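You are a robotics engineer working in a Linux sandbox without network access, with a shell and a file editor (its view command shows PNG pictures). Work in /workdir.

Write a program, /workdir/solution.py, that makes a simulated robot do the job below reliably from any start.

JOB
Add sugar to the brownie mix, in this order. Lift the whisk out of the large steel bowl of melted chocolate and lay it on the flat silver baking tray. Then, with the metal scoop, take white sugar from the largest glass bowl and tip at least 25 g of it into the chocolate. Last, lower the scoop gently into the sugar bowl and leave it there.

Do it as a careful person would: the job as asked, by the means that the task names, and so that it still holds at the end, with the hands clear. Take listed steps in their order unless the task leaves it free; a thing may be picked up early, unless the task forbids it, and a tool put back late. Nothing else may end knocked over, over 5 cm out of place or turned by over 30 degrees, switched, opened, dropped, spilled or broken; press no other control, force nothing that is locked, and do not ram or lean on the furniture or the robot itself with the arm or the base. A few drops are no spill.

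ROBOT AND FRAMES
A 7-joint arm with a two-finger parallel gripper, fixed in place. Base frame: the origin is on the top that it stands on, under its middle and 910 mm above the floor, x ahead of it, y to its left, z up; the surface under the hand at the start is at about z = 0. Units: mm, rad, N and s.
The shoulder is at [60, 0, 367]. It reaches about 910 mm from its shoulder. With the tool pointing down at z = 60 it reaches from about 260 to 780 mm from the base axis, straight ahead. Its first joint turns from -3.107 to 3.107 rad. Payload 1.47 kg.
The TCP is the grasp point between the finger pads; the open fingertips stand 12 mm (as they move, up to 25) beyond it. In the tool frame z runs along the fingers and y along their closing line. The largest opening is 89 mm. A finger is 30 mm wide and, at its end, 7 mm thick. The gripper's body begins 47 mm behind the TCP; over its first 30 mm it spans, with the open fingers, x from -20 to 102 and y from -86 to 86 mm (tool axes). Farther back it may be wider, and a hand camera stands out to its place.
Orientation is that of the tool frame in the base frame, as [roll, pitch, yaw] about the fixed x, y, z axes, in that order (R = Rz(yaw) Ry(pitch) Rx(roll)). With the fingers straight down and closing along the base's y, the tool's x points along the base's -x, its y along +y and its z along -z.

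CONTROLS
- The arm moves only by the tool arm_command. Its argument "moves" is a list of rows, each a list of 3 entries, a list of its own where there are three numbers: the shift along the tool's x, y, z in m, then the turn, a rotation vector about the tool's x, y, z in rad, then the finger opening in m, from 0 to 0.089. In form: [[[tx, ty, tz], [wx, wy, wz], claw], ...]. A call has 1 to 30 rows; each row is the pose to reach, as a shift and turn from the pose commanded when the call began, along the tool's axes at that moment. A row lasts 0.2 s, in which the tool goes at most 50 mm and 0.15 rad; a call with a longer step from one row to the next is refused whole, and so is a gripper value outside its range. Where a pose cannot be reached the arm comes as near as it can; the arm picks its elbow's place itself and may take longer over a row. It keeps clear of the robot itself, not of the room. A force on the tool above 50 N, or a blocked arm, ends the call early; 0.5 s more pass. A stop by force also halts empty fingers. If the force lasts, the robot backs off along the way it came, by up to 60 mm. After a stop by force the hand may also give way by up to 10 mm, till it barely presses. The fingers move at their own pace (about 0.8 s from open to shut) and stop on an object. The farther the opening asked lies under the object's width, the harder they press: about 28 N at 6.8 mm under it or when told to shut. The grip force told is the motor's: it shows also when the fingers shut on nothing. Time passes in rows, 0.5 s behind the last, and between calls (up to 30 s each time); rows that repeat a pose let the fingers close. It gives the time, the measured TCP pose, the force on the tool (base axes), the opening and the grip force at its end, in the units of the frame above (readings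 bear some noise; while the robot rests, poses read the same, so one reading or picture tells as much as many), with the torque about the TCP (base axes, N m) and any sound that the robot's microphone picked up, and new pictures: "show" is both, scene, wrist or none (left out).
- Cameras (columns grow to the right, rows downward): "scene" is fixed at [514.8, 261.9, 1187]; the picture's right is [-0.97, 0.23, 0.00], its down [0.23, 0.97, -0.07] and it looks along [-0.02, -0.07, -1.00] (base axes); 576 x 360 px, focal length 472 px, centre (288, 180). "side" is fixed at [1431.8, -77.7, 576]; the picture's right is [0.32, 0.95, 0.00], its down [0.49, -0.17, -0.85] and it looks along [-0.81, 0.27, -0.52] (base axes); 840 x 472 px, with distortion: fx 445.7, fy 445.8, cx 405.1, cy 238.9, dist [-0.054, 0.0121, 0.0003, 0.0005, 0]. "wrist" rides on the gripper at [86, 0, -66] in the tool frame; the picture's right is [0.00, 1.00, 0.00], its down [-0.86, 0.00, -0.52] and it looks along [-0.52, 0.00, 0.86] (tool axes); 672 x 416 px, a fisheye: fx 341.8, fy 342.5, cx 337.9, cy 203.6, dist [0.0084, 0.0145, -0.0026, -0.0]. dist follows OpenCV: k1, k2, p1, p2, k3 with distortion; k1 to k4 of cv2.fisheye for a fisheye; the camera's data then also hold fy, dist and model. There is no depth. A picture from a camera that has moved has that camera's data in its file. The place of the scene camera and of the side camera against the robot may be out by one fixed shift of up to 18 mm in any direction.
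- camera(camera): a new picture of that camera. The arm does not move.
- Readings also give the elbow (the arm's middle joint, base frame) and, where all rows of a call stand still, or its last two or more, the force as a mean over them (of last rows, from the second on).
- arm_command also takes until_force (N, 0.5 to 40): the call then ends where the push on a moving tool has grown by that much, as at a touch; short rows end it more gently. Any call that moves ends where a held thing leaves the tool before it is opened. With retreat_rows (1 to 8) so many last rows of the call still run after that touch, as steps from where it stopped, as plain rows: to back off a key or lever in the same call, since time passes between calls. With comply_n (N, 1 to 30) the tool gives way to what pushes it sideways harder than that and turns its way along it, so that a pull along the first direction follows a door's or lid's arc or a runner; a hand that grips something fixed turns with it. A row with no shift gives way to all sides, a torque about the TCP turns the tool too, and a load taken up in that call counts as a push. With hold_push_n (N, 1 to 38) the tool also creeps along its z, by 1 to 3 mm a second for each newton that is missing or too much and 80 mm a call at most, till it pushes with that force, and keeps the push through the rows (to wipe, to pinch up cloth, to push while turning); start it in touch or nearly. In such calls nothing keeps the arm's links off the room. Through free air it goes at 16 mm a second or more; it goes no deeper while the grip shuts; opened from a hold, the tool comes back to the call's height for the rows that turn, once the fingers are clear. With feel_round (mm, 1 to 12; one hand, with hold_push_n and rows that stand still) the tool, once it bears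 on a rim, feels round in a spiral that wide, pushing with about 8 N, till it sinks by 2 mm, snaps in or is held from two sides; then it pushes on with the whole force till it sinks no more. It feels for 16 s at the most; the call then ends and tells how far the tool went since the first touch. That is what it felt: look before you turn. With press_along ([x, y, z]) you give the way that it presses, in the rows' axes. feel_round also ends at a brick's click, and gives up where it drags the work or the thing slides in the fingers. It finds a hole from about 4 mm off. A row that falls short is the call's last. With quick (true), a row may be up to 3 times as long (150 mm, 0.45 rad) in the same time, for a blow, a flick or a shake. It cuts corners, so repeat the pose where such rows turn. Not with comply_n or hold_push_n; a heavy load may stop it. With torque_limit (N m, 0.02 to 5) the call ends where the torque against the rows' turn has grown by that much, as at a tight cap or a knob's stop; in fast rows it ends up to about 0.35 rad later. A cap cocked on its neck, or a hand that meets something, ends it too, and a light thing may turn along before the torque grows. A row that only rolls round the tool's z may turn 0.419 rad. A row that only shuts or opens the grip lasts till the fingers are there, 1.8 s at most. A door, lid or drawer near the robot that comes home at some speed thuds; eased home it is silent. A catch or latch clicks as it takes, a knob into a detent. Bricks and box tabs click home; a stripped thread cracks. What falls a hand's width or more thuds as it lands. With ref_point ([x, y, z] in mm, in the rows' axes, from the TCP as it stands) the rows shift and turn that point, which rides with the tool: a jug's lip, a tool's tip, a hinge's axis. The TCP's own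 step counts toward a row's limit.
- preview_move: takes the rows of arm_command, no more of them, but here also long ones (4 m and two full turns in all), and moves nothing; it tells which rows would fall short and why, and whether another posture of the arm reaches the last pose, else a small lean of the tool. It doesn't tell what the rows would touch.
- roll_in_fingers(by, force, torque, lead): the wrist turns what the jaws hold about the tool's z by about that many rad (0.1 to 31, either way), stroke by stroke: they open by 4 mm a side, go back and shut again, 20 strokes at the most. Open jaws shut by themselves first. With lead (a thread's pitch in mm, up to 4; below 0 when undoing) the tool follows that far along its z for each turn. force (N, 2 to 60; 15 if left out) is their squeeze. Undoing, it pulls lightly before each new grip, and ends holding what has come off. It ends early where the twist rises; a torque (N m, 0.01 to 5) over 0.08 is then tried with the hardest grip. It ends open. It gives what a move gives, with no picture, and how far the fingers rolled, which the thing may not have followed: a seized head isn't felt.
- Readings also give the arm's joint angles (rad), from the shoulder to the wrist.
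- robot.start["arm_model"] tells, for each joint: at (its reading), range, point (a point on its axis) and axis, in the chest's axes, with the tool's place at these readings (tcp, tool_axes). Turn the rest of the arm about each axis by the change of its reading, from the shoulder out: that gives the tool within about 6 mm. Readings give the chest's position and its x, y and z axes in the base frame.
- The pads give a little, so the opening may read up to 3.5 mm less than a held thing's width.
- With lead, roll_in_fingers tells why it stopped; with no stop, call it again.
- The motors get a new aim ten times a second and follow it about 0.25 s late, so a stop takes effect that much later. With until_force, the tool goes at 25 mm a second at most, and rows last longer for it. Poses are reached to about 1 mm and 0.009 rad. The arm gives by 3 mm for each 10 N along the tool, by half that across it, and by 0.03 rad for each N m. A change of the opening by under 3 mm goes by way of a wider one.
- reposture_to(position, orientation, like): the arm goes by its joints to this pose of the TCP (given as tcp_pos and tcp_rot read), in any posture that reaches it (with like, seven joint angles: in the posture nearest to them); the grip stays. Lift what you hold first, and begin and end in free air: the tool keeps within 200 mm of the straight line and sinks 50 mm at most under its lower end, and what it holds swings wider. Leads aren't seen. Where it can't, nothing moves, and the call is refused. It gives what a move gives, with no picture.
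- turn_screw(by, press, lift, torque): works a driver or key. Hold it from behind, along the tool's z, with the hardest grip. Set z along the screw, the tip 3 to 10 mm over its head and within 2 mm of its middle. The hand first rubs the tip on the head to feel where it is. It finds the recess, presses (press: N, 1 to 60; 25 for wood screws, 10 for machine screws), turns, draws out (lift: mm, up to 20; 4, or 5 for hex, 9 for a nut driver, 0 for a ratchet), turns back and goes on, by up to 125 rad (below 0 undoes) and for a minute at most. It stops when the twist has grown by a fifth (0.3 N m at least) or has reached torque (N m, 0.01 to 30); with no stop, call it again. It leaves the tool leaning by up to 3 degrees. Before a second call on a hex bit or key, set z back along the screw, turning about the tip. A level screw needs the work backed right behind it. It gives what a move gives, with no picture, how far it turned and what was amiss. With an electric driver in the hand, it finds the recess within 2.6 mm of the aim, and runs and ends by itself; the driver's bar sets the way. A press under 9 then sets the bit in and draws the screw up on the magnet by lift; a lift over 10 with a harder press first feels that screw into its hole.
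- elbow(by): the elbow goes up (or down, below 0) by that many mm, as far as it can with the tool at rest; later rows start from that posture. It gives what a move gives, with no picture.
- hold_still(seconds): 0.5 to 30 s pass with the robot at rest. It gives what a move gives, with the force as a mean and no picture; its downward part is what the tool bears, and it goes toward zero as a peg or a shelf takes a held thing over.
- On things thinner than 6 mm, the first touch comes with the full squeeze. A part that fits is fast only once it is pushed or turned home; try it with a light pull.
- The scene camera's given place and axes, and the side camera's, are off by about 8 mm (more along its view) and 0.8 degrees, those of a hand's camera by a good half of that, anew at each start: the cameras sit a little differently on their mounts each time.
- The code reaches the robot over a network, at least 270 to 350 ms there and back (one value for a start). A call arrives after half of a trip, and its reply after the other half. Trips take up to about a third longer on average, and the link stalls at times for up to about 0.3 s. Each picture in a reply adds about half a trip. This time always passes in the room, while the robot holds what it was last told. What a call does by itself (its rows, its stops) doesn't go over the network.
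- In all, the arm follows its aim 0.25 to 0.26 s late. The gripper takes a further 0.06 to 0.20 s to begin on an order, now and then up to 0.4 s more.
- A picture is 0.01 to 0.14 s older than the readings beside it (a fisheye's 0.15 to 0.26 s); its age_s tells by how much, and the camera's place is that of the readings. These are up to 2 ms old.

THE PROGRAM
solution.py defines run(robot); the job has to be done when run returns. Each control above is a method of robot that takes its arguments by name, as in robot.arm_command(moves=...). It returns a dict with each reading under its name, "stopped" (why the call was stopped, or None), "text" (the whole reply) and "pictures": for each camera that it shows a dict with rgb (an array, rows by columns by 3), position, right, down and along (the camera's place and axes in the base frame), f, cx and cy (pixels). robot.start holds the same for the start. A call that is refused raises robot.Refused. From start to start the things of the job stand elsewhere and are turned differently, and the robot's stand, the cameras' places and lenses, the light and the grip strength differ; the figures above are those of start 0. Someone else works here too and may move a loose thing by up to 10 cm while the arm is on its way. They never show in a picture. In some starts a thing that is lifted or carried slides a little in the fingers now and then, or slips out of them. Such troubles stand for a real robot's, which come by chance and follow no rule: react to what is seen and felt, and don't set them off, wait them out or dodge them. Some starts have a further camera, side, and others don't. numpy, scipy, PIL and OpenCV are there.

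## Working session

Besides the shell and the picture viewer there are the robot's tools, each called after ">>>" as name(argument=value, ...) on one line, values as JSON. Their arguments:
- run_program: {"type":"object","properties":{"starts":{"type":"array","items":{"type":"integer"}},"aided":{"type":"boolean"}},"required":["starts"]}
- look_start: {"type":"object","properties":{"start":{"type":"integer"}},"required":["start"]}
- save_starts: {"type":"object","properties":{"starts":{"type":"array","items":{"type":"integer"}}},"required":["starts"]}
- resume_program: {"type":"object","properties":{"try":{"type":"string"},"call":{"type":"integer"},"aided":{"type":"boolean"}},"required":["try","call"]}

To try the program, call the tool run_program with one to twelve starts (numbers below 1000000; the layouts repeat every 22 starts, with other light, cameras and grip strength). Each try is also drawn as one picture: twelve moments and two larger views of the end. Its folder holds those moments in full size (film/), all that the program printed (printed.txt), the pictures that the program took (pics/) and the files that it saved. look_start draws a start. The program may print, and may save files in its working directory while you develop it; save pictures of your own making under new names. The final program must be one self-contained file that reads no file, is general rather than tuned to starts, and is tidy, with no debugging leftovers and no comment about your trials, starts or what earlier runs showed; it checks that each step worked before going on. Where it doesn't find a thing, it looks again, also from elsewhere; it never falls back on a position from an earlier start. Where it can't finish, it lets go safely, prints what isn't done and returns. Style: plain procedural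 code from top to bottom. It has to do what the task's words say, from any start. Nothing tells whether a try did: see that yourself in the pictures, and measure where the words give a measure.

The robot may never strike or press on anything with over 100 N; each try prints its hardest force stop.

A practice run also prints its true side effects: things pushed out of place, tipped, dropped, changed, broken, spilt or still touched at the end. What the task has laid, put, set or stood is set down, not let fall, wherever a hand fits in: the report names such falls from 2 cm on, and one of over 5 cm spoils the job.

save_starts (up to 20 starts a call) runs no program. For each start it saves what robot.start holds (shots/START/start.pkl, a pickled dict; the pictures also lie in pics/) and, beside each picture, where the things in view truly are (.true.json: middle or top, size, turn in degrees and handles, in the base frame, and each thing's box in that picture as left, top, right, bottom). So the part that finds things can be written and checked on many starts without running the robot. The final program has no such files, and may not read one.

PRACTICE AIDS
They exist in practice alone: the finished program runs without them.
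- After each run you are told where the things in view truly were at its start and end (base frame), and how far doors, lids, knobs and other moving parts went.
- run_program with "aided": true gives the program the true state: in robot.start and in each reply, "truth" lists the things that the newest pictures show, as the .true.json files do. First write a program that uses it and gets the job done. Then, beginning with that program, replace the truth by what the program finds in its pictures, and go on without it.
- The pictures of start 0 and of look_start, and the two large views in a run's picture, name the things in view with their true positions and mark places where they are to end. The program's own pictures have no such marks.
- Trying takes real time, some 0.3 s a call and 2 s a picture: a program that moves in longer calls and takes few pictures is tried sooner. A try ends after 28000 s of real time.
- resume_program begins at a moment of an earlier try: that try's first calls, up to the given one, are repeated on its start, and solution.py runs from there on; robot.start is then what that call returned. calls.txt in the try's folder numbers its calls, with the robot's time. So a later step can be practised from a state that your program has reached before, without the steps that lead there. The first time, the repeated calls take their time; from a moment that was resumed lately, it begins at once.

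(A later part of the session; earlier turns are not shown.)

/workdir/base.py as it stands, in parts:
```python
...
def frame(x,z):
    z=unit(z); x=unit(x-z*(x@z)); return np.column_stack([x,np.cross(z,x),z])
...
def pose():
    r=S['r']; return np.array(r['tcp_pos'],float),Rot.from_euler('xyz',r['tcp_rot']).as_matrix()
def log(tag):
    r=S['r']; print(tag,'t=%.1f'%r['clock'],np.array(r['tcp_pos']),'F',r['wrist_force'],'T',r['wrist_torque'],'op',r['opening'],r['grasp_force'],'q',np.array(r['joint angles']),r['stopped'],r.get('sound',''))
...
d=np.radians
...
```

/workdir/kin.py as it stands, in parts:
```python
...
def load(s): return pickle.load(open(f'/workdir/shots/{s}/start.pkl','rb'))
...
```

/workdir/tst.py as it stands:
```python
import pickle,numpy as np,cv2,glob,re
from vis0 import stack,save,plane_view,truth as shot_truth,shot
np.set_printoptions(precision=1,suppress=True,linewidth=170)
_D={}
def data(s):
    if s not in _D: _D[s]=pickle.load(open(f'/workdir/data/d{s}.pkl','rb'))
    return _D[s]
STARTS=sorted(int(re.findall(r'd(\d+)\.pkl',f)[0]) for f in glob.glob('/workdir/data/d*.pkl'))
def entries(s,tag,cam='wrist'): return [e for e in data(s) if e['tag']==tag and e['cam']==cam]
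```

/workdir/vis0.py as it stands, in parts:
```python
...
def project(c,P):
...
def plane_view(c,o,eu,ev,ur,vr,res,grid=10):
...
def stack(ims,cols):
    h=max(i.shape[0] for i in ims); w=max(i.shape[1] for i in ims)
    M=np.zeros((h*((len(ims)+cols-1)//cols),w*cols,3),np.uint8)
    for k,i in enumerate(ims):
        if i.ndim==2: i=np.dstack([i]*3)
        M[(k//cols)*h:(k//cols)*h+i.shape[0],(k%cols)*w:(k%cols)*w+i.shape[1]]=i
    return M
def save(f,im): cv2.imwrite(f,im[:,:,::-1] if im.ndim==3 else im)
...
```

View /tmp/a.png

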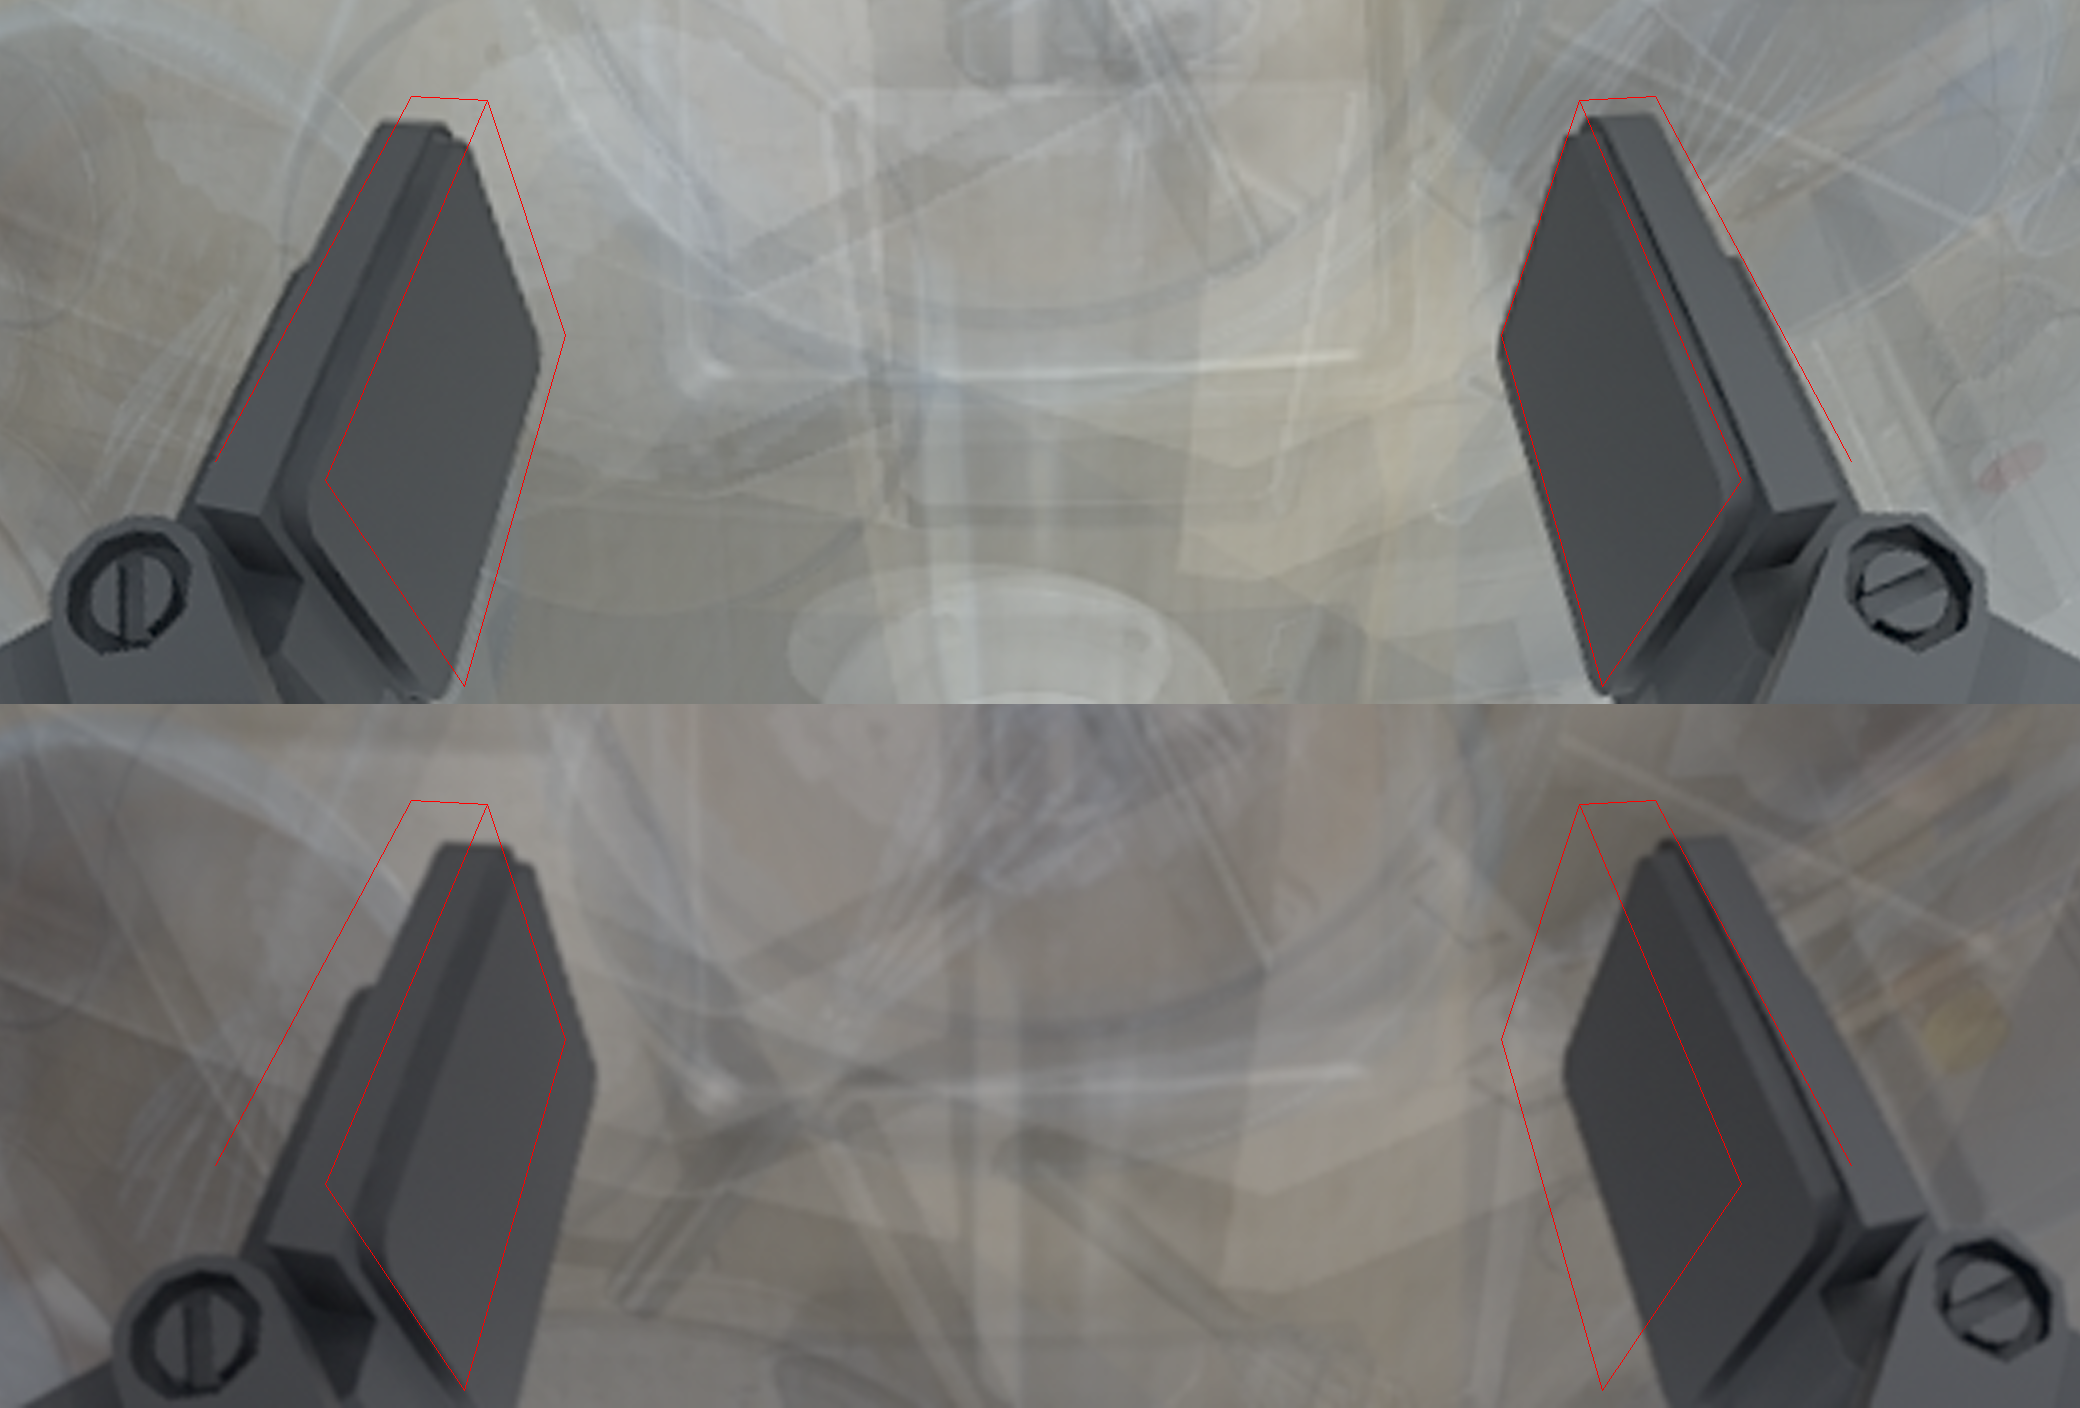

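```bash
cd /workdir; cat > ba.py <<'EOF'
from tst import *
from vis0 import project
from scipy.optimize import least_squares
from scipy.spatial.transform import Rotation as Rot
def axes(k): return np.column_stack([k['right'],k['down'],k['along']])
def rays(k,px):
    a=(px[:,0]-k['cx'])/k['f']; b=(px[:,1]-k['cy'])/k['fy']; r=np.hypot(a,b); t=r.copy(); d=k['dist']
    for i in range(10): t=r/(1+t**2*(d[0]+t**2*(d[1]+t**2*(d[2]+t**2*d[3]))))
    return np.column_stack([a/r*np.sin(t),b/r*np.sin(t),np.cos(t)])
sift=cv2.SIFT_create(contrastThreshold=.004); out={}
for s in STARTS:
    V=[]
    for e in data(s):
        if e['cam']!='wrist' or e['tag'] not in('start','tray','steel','wlaid','survey','sugar','stop','wpre','spre','mid','wtray'): continue
        k=dict(e['pic']); 
        for n in('position','right','down','along'): k[n]=np.array(k[n],float)
        res=1.2; im=plane_view(k,[0,0,0],[1,0,0],[0,1,0],(100,1150),(-200,750),res,0)
        L=np.log(cv2.GaussianBlur(im,(0,0),2)+8.); wood=cv2.erode(((L[...,0]-L[...,2]>.18)&(im[...,0]>70)).astype(np.uint8),np.ones((11,11)))
        kp,de=sift.detectAndCompute(cv2.cvtColor(im,cv2.COLOR_RGB2GRAY),wood)
        if len(kp)<10: continue
        uv=np.array([q.pt for q in kp])-.25; P=np.column_stack([100+uv[:,0]*res,750-uv[:,1]*res,0*uv[:,0]])
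        V.append((k,P,de,rays(k,project(k,P))))
    M=[]
    for i in range(len(V)):
        for j in range(i):
            D=np.linalg.norm(V[i][1][:,None]-V[j][1][None],axis=2)<30
            F=np.sqrt(np.maximum((V[i][2]**2).sum(1)[:,None]+(V[j][2]**2).sum(1)[None]-2*V[i][2]@V[j][2].T,0)); F[~D]=1e4
            o=np.argsort(F,1)[:,:2]; f=np.take_along_axis(F,o,1); ok=(f[:,0]<.7*f[:,1])&(f[:,0]<250)
            if ok.sum()>5: M.append((i,j,np.where(ok)[0],o[ok,0]))
    def hit(v,idx,x):
        k=v[0]; A=axes(k); o=k['position']+A@x[:3]; r=v[3][idx]@(A@Rot.from_rotvec(np.radians(x[3:6])).as_matrix()).T
        return (o+r*((0-o[2])/r[:,2])[:,None])[:,:2]
    f=lambda x:np.concatenate([(hit(V[i],a,x)-hit(V[j],b,x)).ravel() for i,j,a,b in M])
    x=least_squares(f,np.zeros(6),loss='soft_l1',f_scale=1).x; x=least_squares(f,x,loss='cauchy',f_scale=1).x
    print(s,len(f(x))//2,'t',x[:3],'rot',x[3:].round(2).tolist(),'res %.2f -> %.2f'%(np.median(abs(f(x*0))),np.median(abs(f(x))))); out[s]=x
pickle.dump(out,open('data/mount.pkl','wb')); X=np.array(list(out.values())); print(X.mean(0).round(2).tolist(),X.std(0).round(2).tolist())
EOF
time python3 ba.py
```

```text
0 8655 t [ 2.1  0.1 -0.1] rot [0.03, 0.1, 0.48] res 1.73 -> 0.71
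1 4624 t [-2.2 -1.8 -1.6] rot [0.04, -0.1, 0.43] res 3.27 -> 0.71
2 4035 t [ 4.6 -3.2 -5.8] rot [-0.0, 0.41, 0.06] res 6.44 -> 0.71
3 4581 t [-2.9 -4.4  3.5] rot [0.02, -0.1, -0.21] res 3.96 -> 0.62
4 5871 t [-2.   2.8  2.5] rot [0.16, -0.41, 0.25] res 4.20 -> 0.61
5 6756 t [-2.  -0.5  1.5] rot [0.08, -0.2, 0.57] res 3.61 -> 0.55
6 8857 t [ 2.4 -1.5  7.2] rot [-0.36, 0.28, 0.23] res 5.02 -> 0.62
7 6932 t [0.2 4.  6.9] rot [-0.19, -0.03, 0.22] res 2.62 -> 0.63
8 7861 t [-2.3 -1.2 -1.9] rot [0.1, 0.17, 0.27] res 1.82 -> 0.58
9 5167 t [-4.8 -0.7  2.4] rot [0.37, 0.39, 0.03] res 3.49 -> 0.60
10 4477 t [ 3.6  0.2 -4. ] rot [0.12, 0.55, 0.61] res 3.39 -> 0.87
11 4719 t [-2.   0.3 -0.8] rot [-0.31, -0.06, 0.07] res 3.39 -> 0.63
12 7348 t [-0.  -1.3 -4. ] rot [0.06, -0.27, 0.37] res 3.41 -> 0.71
13 7415 t [ 2.2  6.2 -9.8] rot [0.36, -0.12, 0.18] res 5.02 -> 0.56
14 10728 t [-1.9 -1.3 -1.6] rot [-0.12, 0.44, 0.1] res 2.22 -> 0.66
15 5514 t [-2.2  2.3 12.5] rot [0.23, -0.12, 0.24] res 5.33 -> 0.82
[-0.45, 0.01, 0.43, 0.04, 0.06, 0.24] [2.61, 2.59, 5.32, 0.2, 0.28, 0.21]
real	2m17.461s
user	3m13.496s
sys	0m21.956s
```

```bash
cd /workdir; cat > p1.py <<'EOF'
import cv2
import numpy as np
from scipy.spatial.transform import Rotation as Rot

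UP = np.array([0.0, 0.0, 1.0])
rad = np.radians
rng = np.random.default_rng(0)


def unit(v):
    return np.asarray(v, float) / np.linalg.norm(v)


def turn(axis, angle):
    return Rot.from_rotvec(unit(axis) * angle).as_matrix()


def heading(angle):
    return np.array([np.cos(angle), np.sin(angle), 0.0])


def attitude(yaw, pitch=0.0, roll=0.0):
    """Axes of a thing that heads along yaw with its nose down by pitch."""
    return Rot.from_euler("ZYX", [yaw, pitch, roll]).as_matrix()


def yaw_of(axes):
    return np.arctan2(axes[1, 0], axes[0, 0])


def project(view, points):
    """Pixels (column, row) of points in the base frame."""
    x, y, z = np.moveaxis(((points - view["at"]) @ view["axes"]).astype(np.float32), -1, 0)
    if view["fisheye"]:
        k = view["dist"]
        r = np.hypot(x, y) + 1e-6
        t = np.arctan2(r, z)
        scale = t * (1 + t**2 * (k[0] + t**2 * (k[1] + t**2 * k[2]))) / r
    else:
        scale = 1 / np.maximum(z, 1)
    return np.stack([view["cx"] + view["f"] * x * scale, view["cy"] + view["fy"] * y * scale], -1)


def sample(image, pixels):
    return cv2.remap(image, pixels.astype(np.float32), None, cv2.INTER_LINEAR)


def thin_edges(logs):
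    """Edges one pixel wide, as vectors of twice their angle, of length up to 1."""
    layers = np.dstack([logs.mean(2), 1.5 * (logs[..., 0] - logs[..., 2])])
    gx = cv2.Sobel(layers, cv2.CV_32F, 1, 0, scale=1 / 8)
    gy = cv2.Sobel(layers, cv2.CV_32F, 0, 1, scale=1 / 8)
    edge = np.dstack([(gx * gx - gy * gy).sum(2), (2 * gx * gy).sum(2)])
    power = np.linalg.norm(edge, axis=2)
    angle = np.arctan2(edge[..., 1], edge[..., 0]) / 2
    across = np.dstack([np.cos(angle), np.sin(angle)])
    grid = np.dstack(np.indices(power.shape)[::-1])
    crest = (power >= sample(power, grid + across)) & (power > sample(power, grid - across))
    return edge * (crest / (power + G0**2))[..., None].astype(np.float32)


G0 = 0.035


def widen(edges, blur):
    wide = cv2.GaussianBlur(edges, (0, 0), blur) * np.float32(2.5 * blur)
    return wide / np.maximum(1, np.linalg.norm(wide, axis=2, keepdims=True))


def make_view(picture, shift=np.zeros(3)):
    axes = np.column_stack([picture["right"], picture["down"], picture["along"]])
    logs = np.log(cv2.GaussianBlur(picture["rgb"].astype(np.float32), (0, 0), 0.9) + 20)
    return dict(at=np.array(picture["position"]) + axes @ shift, axes=axes, f=picture["f"],
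                fy=picture.get("fy", picture["f"]), cx=picture["cx"], cy=picture["cy"],
                fisheye=picture.get("model") == "fisheye", dist=picture.get("dist"),
                logs=logs, edges=thin_edges(logs), free=np.ones(logs.shape[:2], np.float32))


def outline(lines, step):
    """Points along polylines, each with a second point that gives the line's direction."""
    pairs = []
    for line in lines:
        line = np.array(line, float)
        length = np.r_[0, np.cumsum(np.linalg.norm(np.diff(line, axis=0), axis=1))]
        count = max(1, round(length[-1] / step))
        where = (np.arange(count) + 0.5) * length[-1] / count
        pairs.append([np.column_stack([np.interp(w, length, c) for c in line.T]) for w in (where, where + 0.5)])
    return np.concatenate(pairs, axis=1)


def mirrored(*lines):
    return [np.array(line) * [1, side, 1] for line in lines for side in (1, -1)]


def ring(radius, z):
    return [radius * heading(a) + z * UP for a in np.linspace(0, 2 * np.pi, 181)]


def support(view, field, shape, places, axes):
    """For each pose, how well the picture's edges bear out each point of the shape."""
    a, b = (project(view, places[:, None] + part @ axes.transpose(0, 2, 1)) for part in shape)
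    dx, dy = np.moveaxis(b - a, -1, 0)
    seen = sample(field, a)
    return (seen[..., 0] * (dy * dy - dx * dx) - seen[..., 1] * 2 * dx * dy) / (dx * dx + dy * dy + 1e-9)


def fit(view, shape, pose, spread, blurs=(8, 4, 2, 1.2), count=200, stiff=0.005):
    """The pose near the given one whose outline best matches the picture, and its score.

    spread is the doubt along and about the thing's own axes, in mm and degrees."""
    place, axes = pose
    visible = sample(view["free"], project(view, place + shape[:1] @ axes.T))[0] > 0.5
    if visible.sum() < 8:
        return pose, 0.0
    shape = shape[:, visible]
    spread = np.array(spread) * [1, 1, 1, rad(1), rad(1), rad(1)]

    def poses(tries):
        tries = tries * spread
        return place + tries[:, :3] @ axes.T, axes @ Rot.from_rotvec(tries[:, 3:]).as_matrix()

    mean, cov = np.zeros(6), np.eye(6)
    for blur in blurs:
        field = widen(view["edges"] * view["free"][..., None], blur)
        for _ in range(4):
            tries = rng.multivariate_normal(mean, cov, count) * (spread > 0)
            scores = support(view, field, shape, *poses(tries)).mean(1) - stiff * (tries**2).sum(1)
            best = tries[np.argsort(-scores)[:count // 10]]
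            cov = 0.3 * cov + 0.7 * (best - mean).T @ (best - mean) / len(best)
            mean = best.mean(0)
    places, turned = poses(mean[None])
    return (places[0], turned[0]), float(support(view, field, shape, places, turned).mean())
EOF
cat >> tst.py <<'EOF'
from scipy.spatial.transform import Rotation as Rot
MOUNT=pickle.load(open('/workdir/data/mount.pkl','rb'))
def true_view(P,s,e):
    v=P.make_view(e['pic'])
    if e['cam']=='wrist':
        x=MOUNT[s]; v['at']=v['at']+v['axes']@x[:3]; v['axes']=v['axes']@Rot.from_rotvec(np.radians(x[3:])).as_matrix()
    return v
def as_pic(v,e):
    k=dict(e['pic']); k.update(position=v['at'],right=v['axes'][:,0],down=v['axes'][:,1],along=v['axes'][:,2]); return k
def draw(P,v,rgb,shape,pose,sc=1,col=(255,0,0),im=None,txt=''):
    if im is None: im=cv2.resize(rgb,None,fx=sc,fy=sc,interpolation=cv2.INTER_CUBIC if sc>=1 else cv2.INTER_AREA)
    for q in (P.project(v,pose[0]+shape[0]@pose[1].T)+.5)*sc:
        if np.isfinite(q).all() and abs(q).max()<1e4: cv2.circle(im,(int(q[0]),int(q[1])),1,col,-1)
    if txt: cv2.putText(im,txt,(3,14),0,.5,(255,0,255),1)
    return im
EOF
cat > t1.py <<'EOF'
from tst import *
import p1 as P
from scipy.optimize import minimize
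Vs=[]
AX=np.array([[0,1.,0],[-.8558,0,-.5173],[-.5173,0,.8558]]).T
for s in STARTS:
    E=[e for e in data(s) if e['cam']=='wrist' and e['opening']>85]
    k=dict(E[0]['pic']); k['rgb']=np.mean([e['pic']['rgb'] for e in E],0)
    k.update(position=[86,0,-66.8],right=AX[:,0],down=AX[:,1],along=AX[:,2])
    v=true_view(P,s,dict(pic=k,cam='wrist')); v['rgb']=k['rgb']; Vs.append(v)
def model(x):
    return P.outline(P.mirrored([(16,x[0],-2),(16,x[0],x[1]-1)],[(16,x[0]-1,x[1]),(16,x[0]-5,x[1])],[(13,44.5,x[2]),(-13,44.5,x[2])],[(x[3],44.5,8),(x[3],44.5,-15)]),1.5)
x=np.array([52.5,12.3,11,-15])
for blur in (3,1.2):
    F=[P.widen(v['edges'],blur) for v in Vs]
    f=lambda x:-np.mean([P.support(v,fl,model(x),np.zeros((1,3)),np.eye(3)[None]).mean() for v,fl in zip(Vs,F)])
    r=minimize(f,x,method='Powell'); x=r.x; print(x.round(2).tolist(),r.fun)
D=[]
for s,v in zip(STARTS,Vs):
    (p,R),sc=P.fit(v,model(x),(np.zeros(3),np.eye(3)),(2,2,2,0,0,0)); D.append(AX.T@p); print(s,AX.T@p,round(sc,2))
print(np.mean(D,0),np.std(D,0))
save('/tmp/a.png',stack([draw(P,v,np.uint8(255*(v['rgb']/255)**.6),model(x),(np.zeros(3),np.eye(3)),3)[720:,240:1800] for v in Vs[:3]],1))
EOF
time python3 t1.py
```

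```text
[50.83, 8.9, 10.4, -14.61] -0.8787362669183065
[50.83, 8.9, 10.45, -14.61] -0.6600089931539513
0 [ 0.5  0.1 -0.5] 0.88
1 [ 0.4 -0.2  0.2] 0.86
2 [ 0.2 -0.3  0.2] 0.89
3 [ 0.3 -0.2 -0.3] 0.89
4 [ 0.5  0.1 -0. ] 0.9
5 [ 0.1 -0.1  0.1] 0.88
6 [ 0.4 -0.1  0.3] 0.89
7 [ 0.4  0.  -0.4] 0.89
8 [0.4 0.2 0.1] 0.9
9 [ 0.6 -0.1  0.4] 0.86
10 [-0.5 -0.3 -0.2] 0.9
11 [ 0.5 -0.1  0.8] 0.88
12 [0.2 0.1 0.2] 0.91
13 [0.5 0.8 0.3] 0.89
14 [0.2 0.3 0.6] 0.89
15 [ 0.3  0.2 -0.6] 0.88
[0.3 0.  0.1] [0.3 0.3 0.4]
real	0m4.968s
user	0m4.535s
sys	0m0.593s
```

View /tmp/a.png

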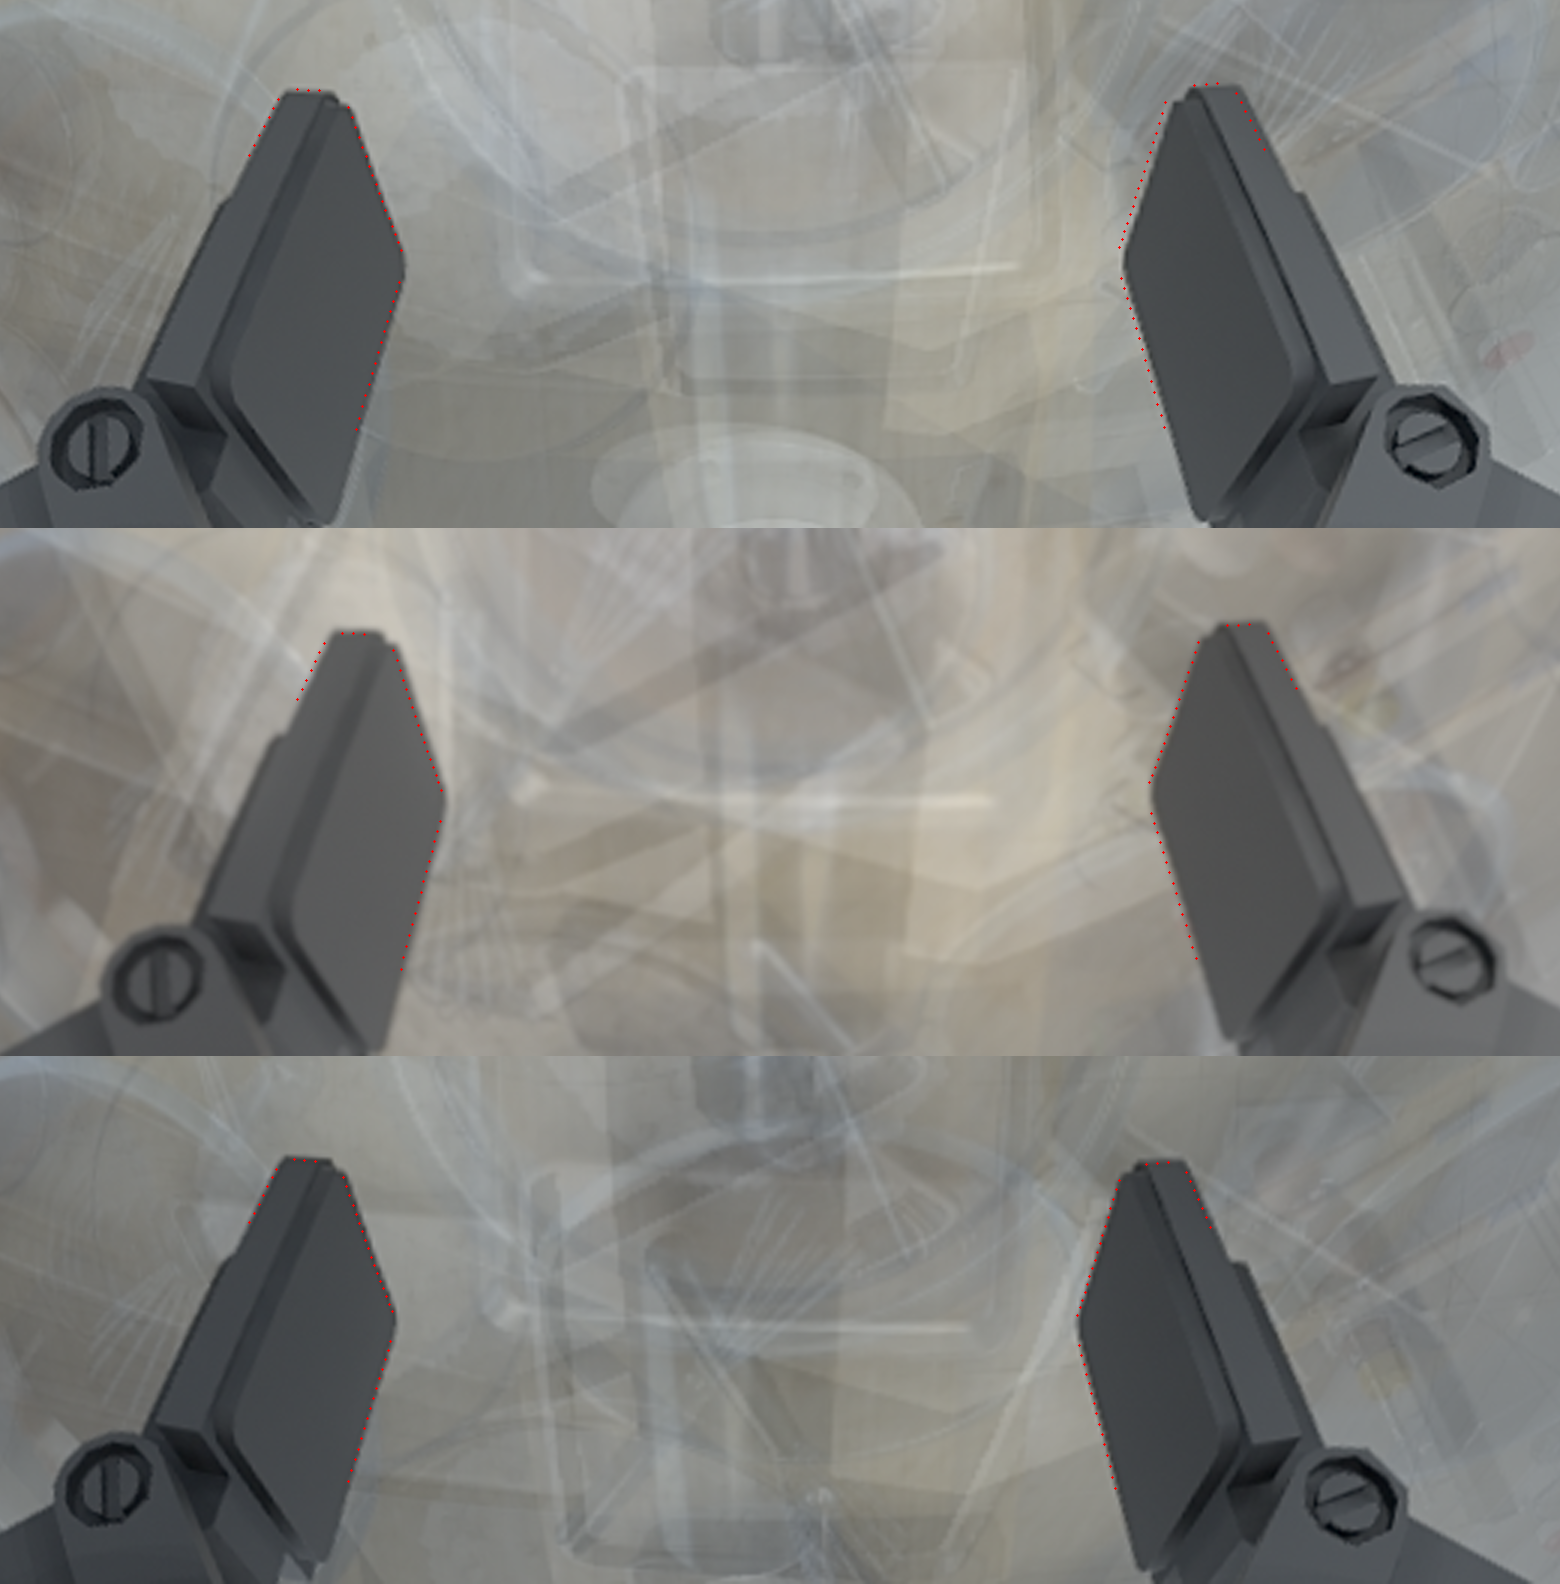

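```bash
cd /workdir; cat > t2.py <<'EOF'
from tst import *
import p1 as P,time
AX=np.array([[0,1.,0],[-.8558,0,-.5173],[-.5173,0,.8558]]).T; C=np.array([86,0,-66.8])
F=P.outline(P.mirrored([(16,50.8,-2),(16,50.8,8)],[(16,50,9),(16,46,9)],[(13,44.5,10.4),(-13,44.5,10.4)],[(-14.6,44.5,8),(-14.6,44.5,-20)]),1.2)-C
for tags,sp in ((('start',),(3,3,4,0,0,0)),(('start','steel'),(4,4,5,0,0,0)),(('start','steel','tray'),(4,4,5,0,0,0)),(('start','steel','tray'),(4,4,5,.3,.3,.3))):
  out=[];t=time.time()
  for s in STARTS:
    E=[e for e in data(s) if e['cam']=='wrist' and e['tag'] in tags]
    k=dict(E[0]['pic']); k['rgb']=np.mean([e['pic']['rgb'] for e in E],0)
    k.update(position=C,right=AX[:,0],down=AX[:,1],along=AX[:,2])
    v=P.make_view(k)
    (p,R),sc=P.fit(v,F,(C,np.eye(3)),sp,blurs=(12,6,3,1.5),count=300,stiff=.002)
    at=C-R.T@(p-C); A=R.T@AX
    x=MOUNT[s]; at0=C+AX@x[:3]; A0=AX@Rot.from_rotvec(np.radians(x[3:])).as_matrix()
    err=[np.linalg.norm((at+A@[0,0,D])-(at0+A0@[0,0,D])) for D in (110,250,450)]
    out.append([sc]+err)
  out=np.array(out); print(tags,sp,'%.2f s'%((time.time()-t)/16),'\n score',out[:,0].round(2).tolist(),'\n',out[:,1],'\n',out[:,3], out[:,1:].mean(0))
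EOF
python3 t2.py
```

```text
('start',) (3, 3, 4, 0, 0, 0) 0.11 s 
 score [0.69, 0.76, 0.9, 0.8, 0.87, 0.72, 0.78, 0.8, 0.9, 0.86, 0.7, 0.81, 0.79, 0.83, 0.83, 0.5] 
 [ 1.2  0.8  0.3  0.3  0.7  0.6  0.9  0.5  0.6  0.5  0.6  1.3  0.7  0.9  0.6 29.3] 
 [ 1.7  0.5  2.6  0.8  1.9  0.8  3.2  1.2  1.6  3.6  3.2  2.1  1.   1.5  3.  29. ] [2.5 2.7 3.6]
('start', 'steel') (4, 4, 5, 0, 0, 0) 0.10 s 
 score [0.84, 0.86, 0.9, 0.87, 0.89, 0.81, 0.87, 0.89, 0.9, 0.9, 0.81, 0.88, 0.87, 0.88, 0.9, 0.91] 
 [1.2 0.9 0.3 0.3 0.7 0.7 0.8 0.6 0.6 0.6 0.5 1.2 0.6 1.  0.7 1. ] 
 [1.7 0.6 2.6 0.7 2.  0.8 3.2 1.4 1.6 3.7 3.2 2.1 1.  1.3 3.  1.5] [0.7 1.  1.9]
('start', 'steel', 'tray') (4, 4, 5, 0, 0, 0) 0.10 s 
 score [0.85, 0.88, 0.89, 0.88, 0.9, 0.85, 0.87, 0.9, 0.9, 0.89, 0.79, 0.9, 0.9, 0.9, 0.9, 0.9] 
 [1.2 0.9 0.3 0.4 0.7 0.7 0.8 0.6 0.6 0.6 0.5 1.2 0.6 1.1 0.7 1. ] 
 [1.8 0.6 2.6 0.7 2.  0.9 3.2 1.4 1.6 3.7 3.2 2.1 1.  1.3 3.  1.5] [0.8 1.  1.9]
('start', 'steel', 'tray') (4, 4, 5, 0.3, 0.3, 0.3) 0.10 s 
 score [0.9, 0.92, 0.9, 0.9, 0.9, 0.89, 0.9, 0.91, 0.92, 0.9, 0.9, 0.9, 0.91, 0.91, 0.9, 0.91] 
 [1.  0.6 0.4 0.4 0.6 0.3 0.6 0.6 0.5 0.6 0.7 1.1 0.4 1.  0.6 1. ] 
 [1.1 0.3 1.6 0.5 1.4 1.  1.7 0.4 1.2 3.1 1.3 1.7 0.8 1.6 2.  2. ] [0.6 0.7 1.3]
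```

```bash
cd /workdir; cat > t3.py <<'EOF'
from tst import *
import p1 as P
ims=[]
for s,tag,z in ((1,'stop',38),(7,'stop',38),(9,'stop',25),(9,'spre',25),(9,'spre',38),(9,'stop',10)):
    e=entries(s,tag)[0]; v=true_view(P,s,e); t=e['T']['scoop']; R=P.attitude(np.radians(t['yaw']-180))
    im=plane_view(as_pic(v,e),np.r_[t['c'][:2],z],R[:,0],R[:,1],(-120,120),(-55,55),.27); cv2.putText(im,f'{s} {tag} z{z} tilt {t["tilt"]}',(30,40),0,.6,(255,0,255),2); ims.append(im)
save('/tmp/a.png',stack(ims,2))
EOF
python3 t3.py
```

```text
(no output)
```

View /tmp/a.png

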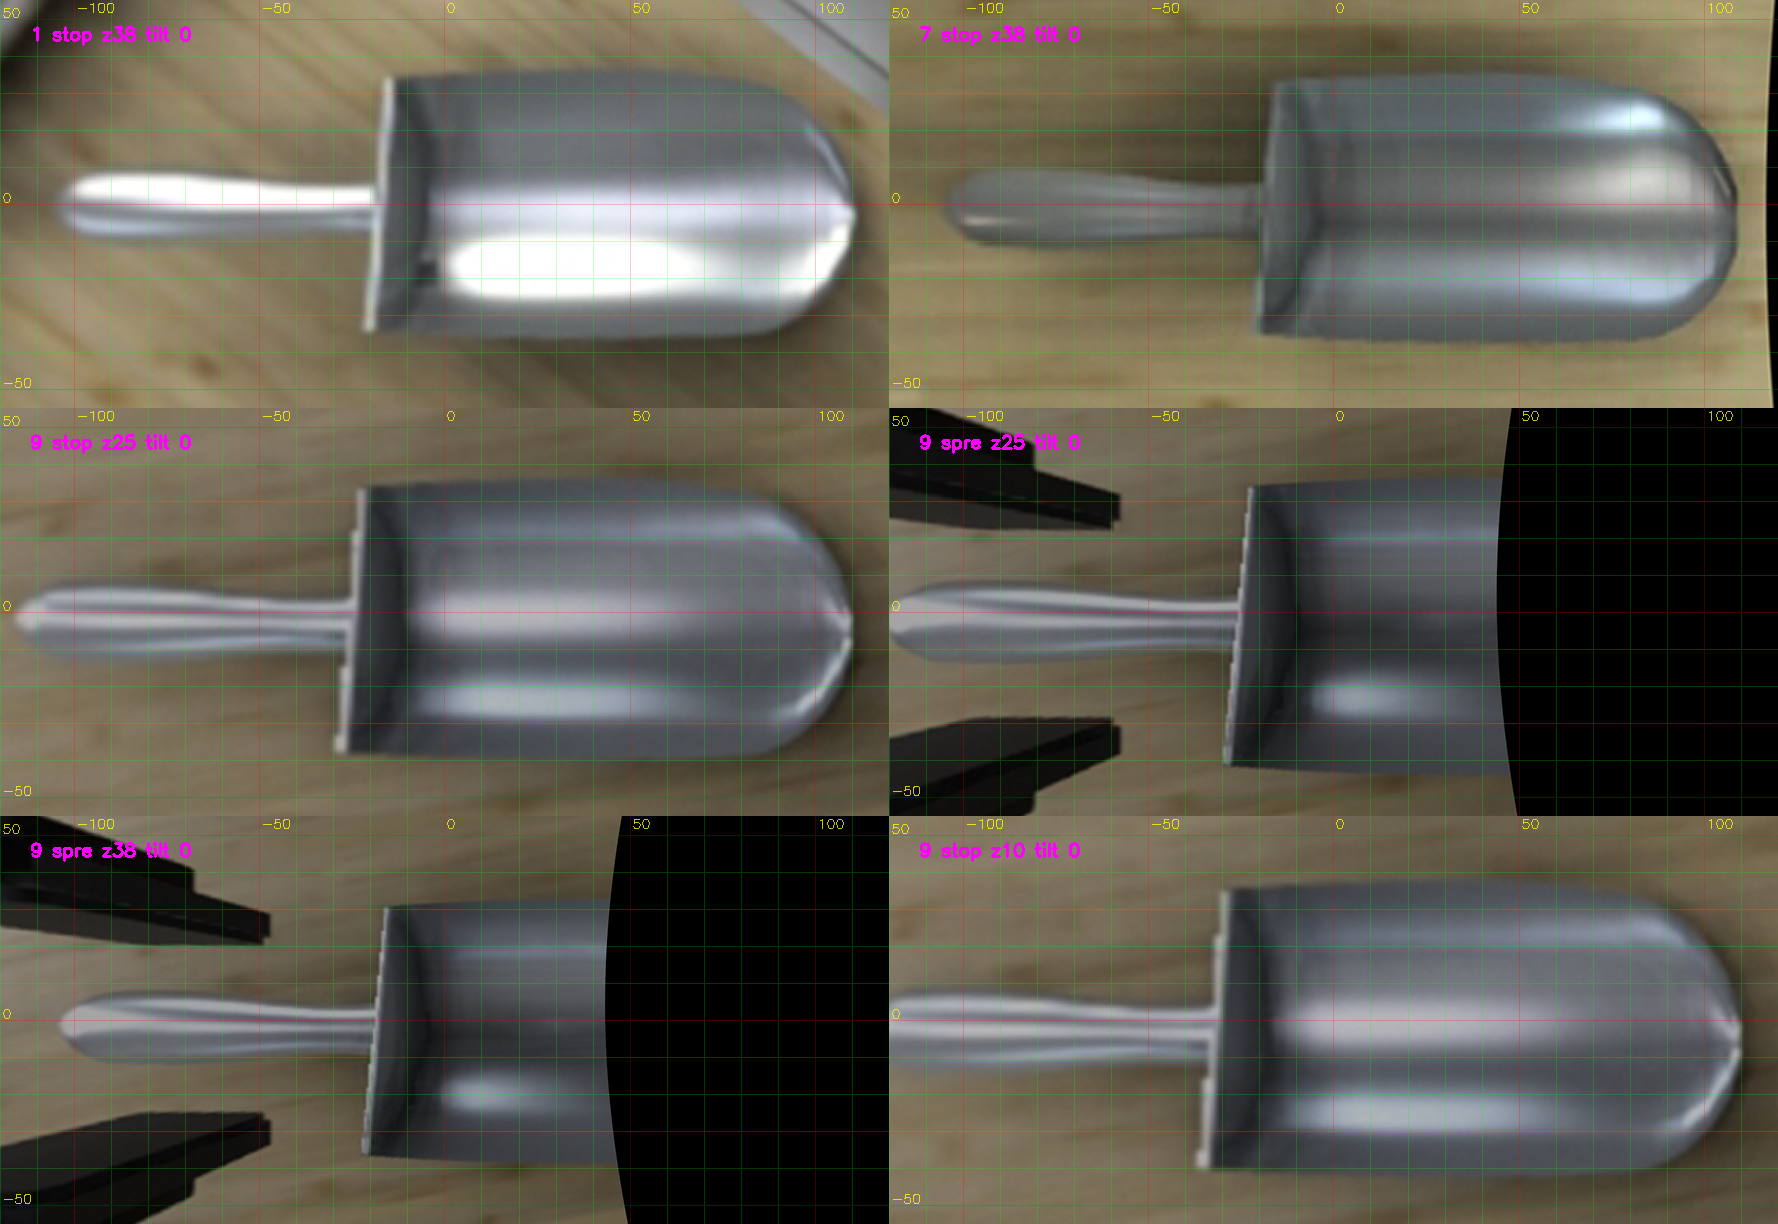

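```bash
cd /workdir; cat > t4.py <<'EOF'
from tst import *
import p1 as P
rim=np.array([(-16,33,38),(10,35,39),(45,36.5,38),(70,35.5,32),(90,30,22),(103,18,12),(110,0,6),(103,-20,12),(90,-32,22),(70,-36,32),(45,-36.5,38),(10,-36,39),(-22,-34,38)],float)
han=np.array([(-36,5,24),(-55,6.5,25),(-75,8.5,26),(-92,9,27),(-103,5,29),(-107,-1,31),(-103,-7,29),(-92,-11,27),(-75,-11,26),(-55,-9,25),(-36,-8,24)],float)
X0=np.vstack([rim,han]); X=X0.copy(); n=len(rim)
def model(X):
    r=X[:n]; h=X[n:]
    segs=list(zip(r,np.roll(r,-1,0)))+list(zip(h[:-1],h[1:])); A=[];B=[]
    for (a,b),k in zip(segs,CNT):
        t=(np.arange(k)+.5)/k; A.append(a+(b-a)*t[:,None]); B.append(A[-1]+(b-a)/np.linalg.norm(b-a)*.5)
    return np.array([np.vstack(A),np.vstack(B)])
CNT=[max(2,int(np.linalg.norm(a-b)/3)) for a,b in list(zip(rim,np.roll(rim,-1,0)))+list(zip(han[:-1],han[1:]))]
V=[]
for s in STARTS:
    for e in data(s):
        if e['cam']=='wrist' and e['tag'] in('stop','spre','sat','survey','sugar','start') and e['T'].get('scoop',{}).get('tilt')==0:
            t=e['T']['scoop']; v=true_view(P,s,e); pose=(np.r_[t['c'][:2],0],P.attitude(np.radians(t['yaw']-180)))
            px=P.project(v,pose[0]+X@pose[1].T); 
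            if ((px[:,0]>0)&(px[:,0]<672)&(px[:,1]>0)&(px[:,1]<300)).mean()<.25: continue
            v['F']=P.widen(v['edges'],2.5 if e['tag'] in('spre','sat') else 1.2); v['s']=s; v['tag']=e['tag']; v['rgb']=e['pic']['rgb']; V.append([v,pose,pose])
print(len(V))
def total(X): 
    m=model(X); return np.mean([P.support(v,v['F'],m,p[0][None],p[1][None]).mean() for v,p,_ in V])-2e-5*((X-X0)**2).sum()
for it in range(4):
    for w in V: w[1]=P.fit(w[0],model(X),w[2],(.7,.7,0,1,0,.5),blurs=(3,1.5),count=100,stiff=.01)[0]
    best=total(X)
    for st in (2,.7):
      for i in range(len(X)):
        for j in range(3):
            for sg in (1,-1):
                Y=X.copy(); Y[i,j]+=sg*st; f=total(Y)
                if f>best: best,X=f,Y; break
    print(it,best)
print(X.round(1).tolist()); pickle.dump(X,open('data/scoopX.pkl','wb'))
ims=[draw(P,v,v['rgb'],model(X),p,1,txt=f"{v['s']} {v['tag']}") for v,p,_ in V if v['s'] in(1,9)]
save('/tmp/a.png',stack(ims[:9],3))
EOF
time python3 t4.py
```

```text
89
0 0.5850900474529467
1 0.6120890415102835
2 0.6288221758502178
3 0.6341556079739541
[[-18.1, 35.1, 29.2], [7.9, 35.7, 31.6], [36.3, 36.5, 31.2], [66.7, 36.9, 24.6], [90.6, 30.7, 16.6], [103.7, 18.0, 10.0], [110.7, -4.1, 6.0], [105.0, -22.7, 14.7], [92.0, -35.4, 23.3], [71.3, -37.3, 34.8], [35.6, -36.5, 38.7], [10.1, -36.0, 39.0], [-22.0, -34.7, 38.0], [-38.0, 5.7, 23.3], [-54.4, 7.2, 25.0], [-73.0, 9.2, 28.7], [-91.3, 9.7, 31.0], [-104.3, 8.4, 31.7], [-109.7, 0.3, 34.4], [-102.9, -9.7, 31.7], [-89.4, -11.0, 29.7], [-73.6, -11.0, 28.1], [-51.7, -9.0, 25.0], [-38.0, -8.7, 23.3]]
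real	0m20.747s
user	0m19.952s
sys	0m1.140s
```

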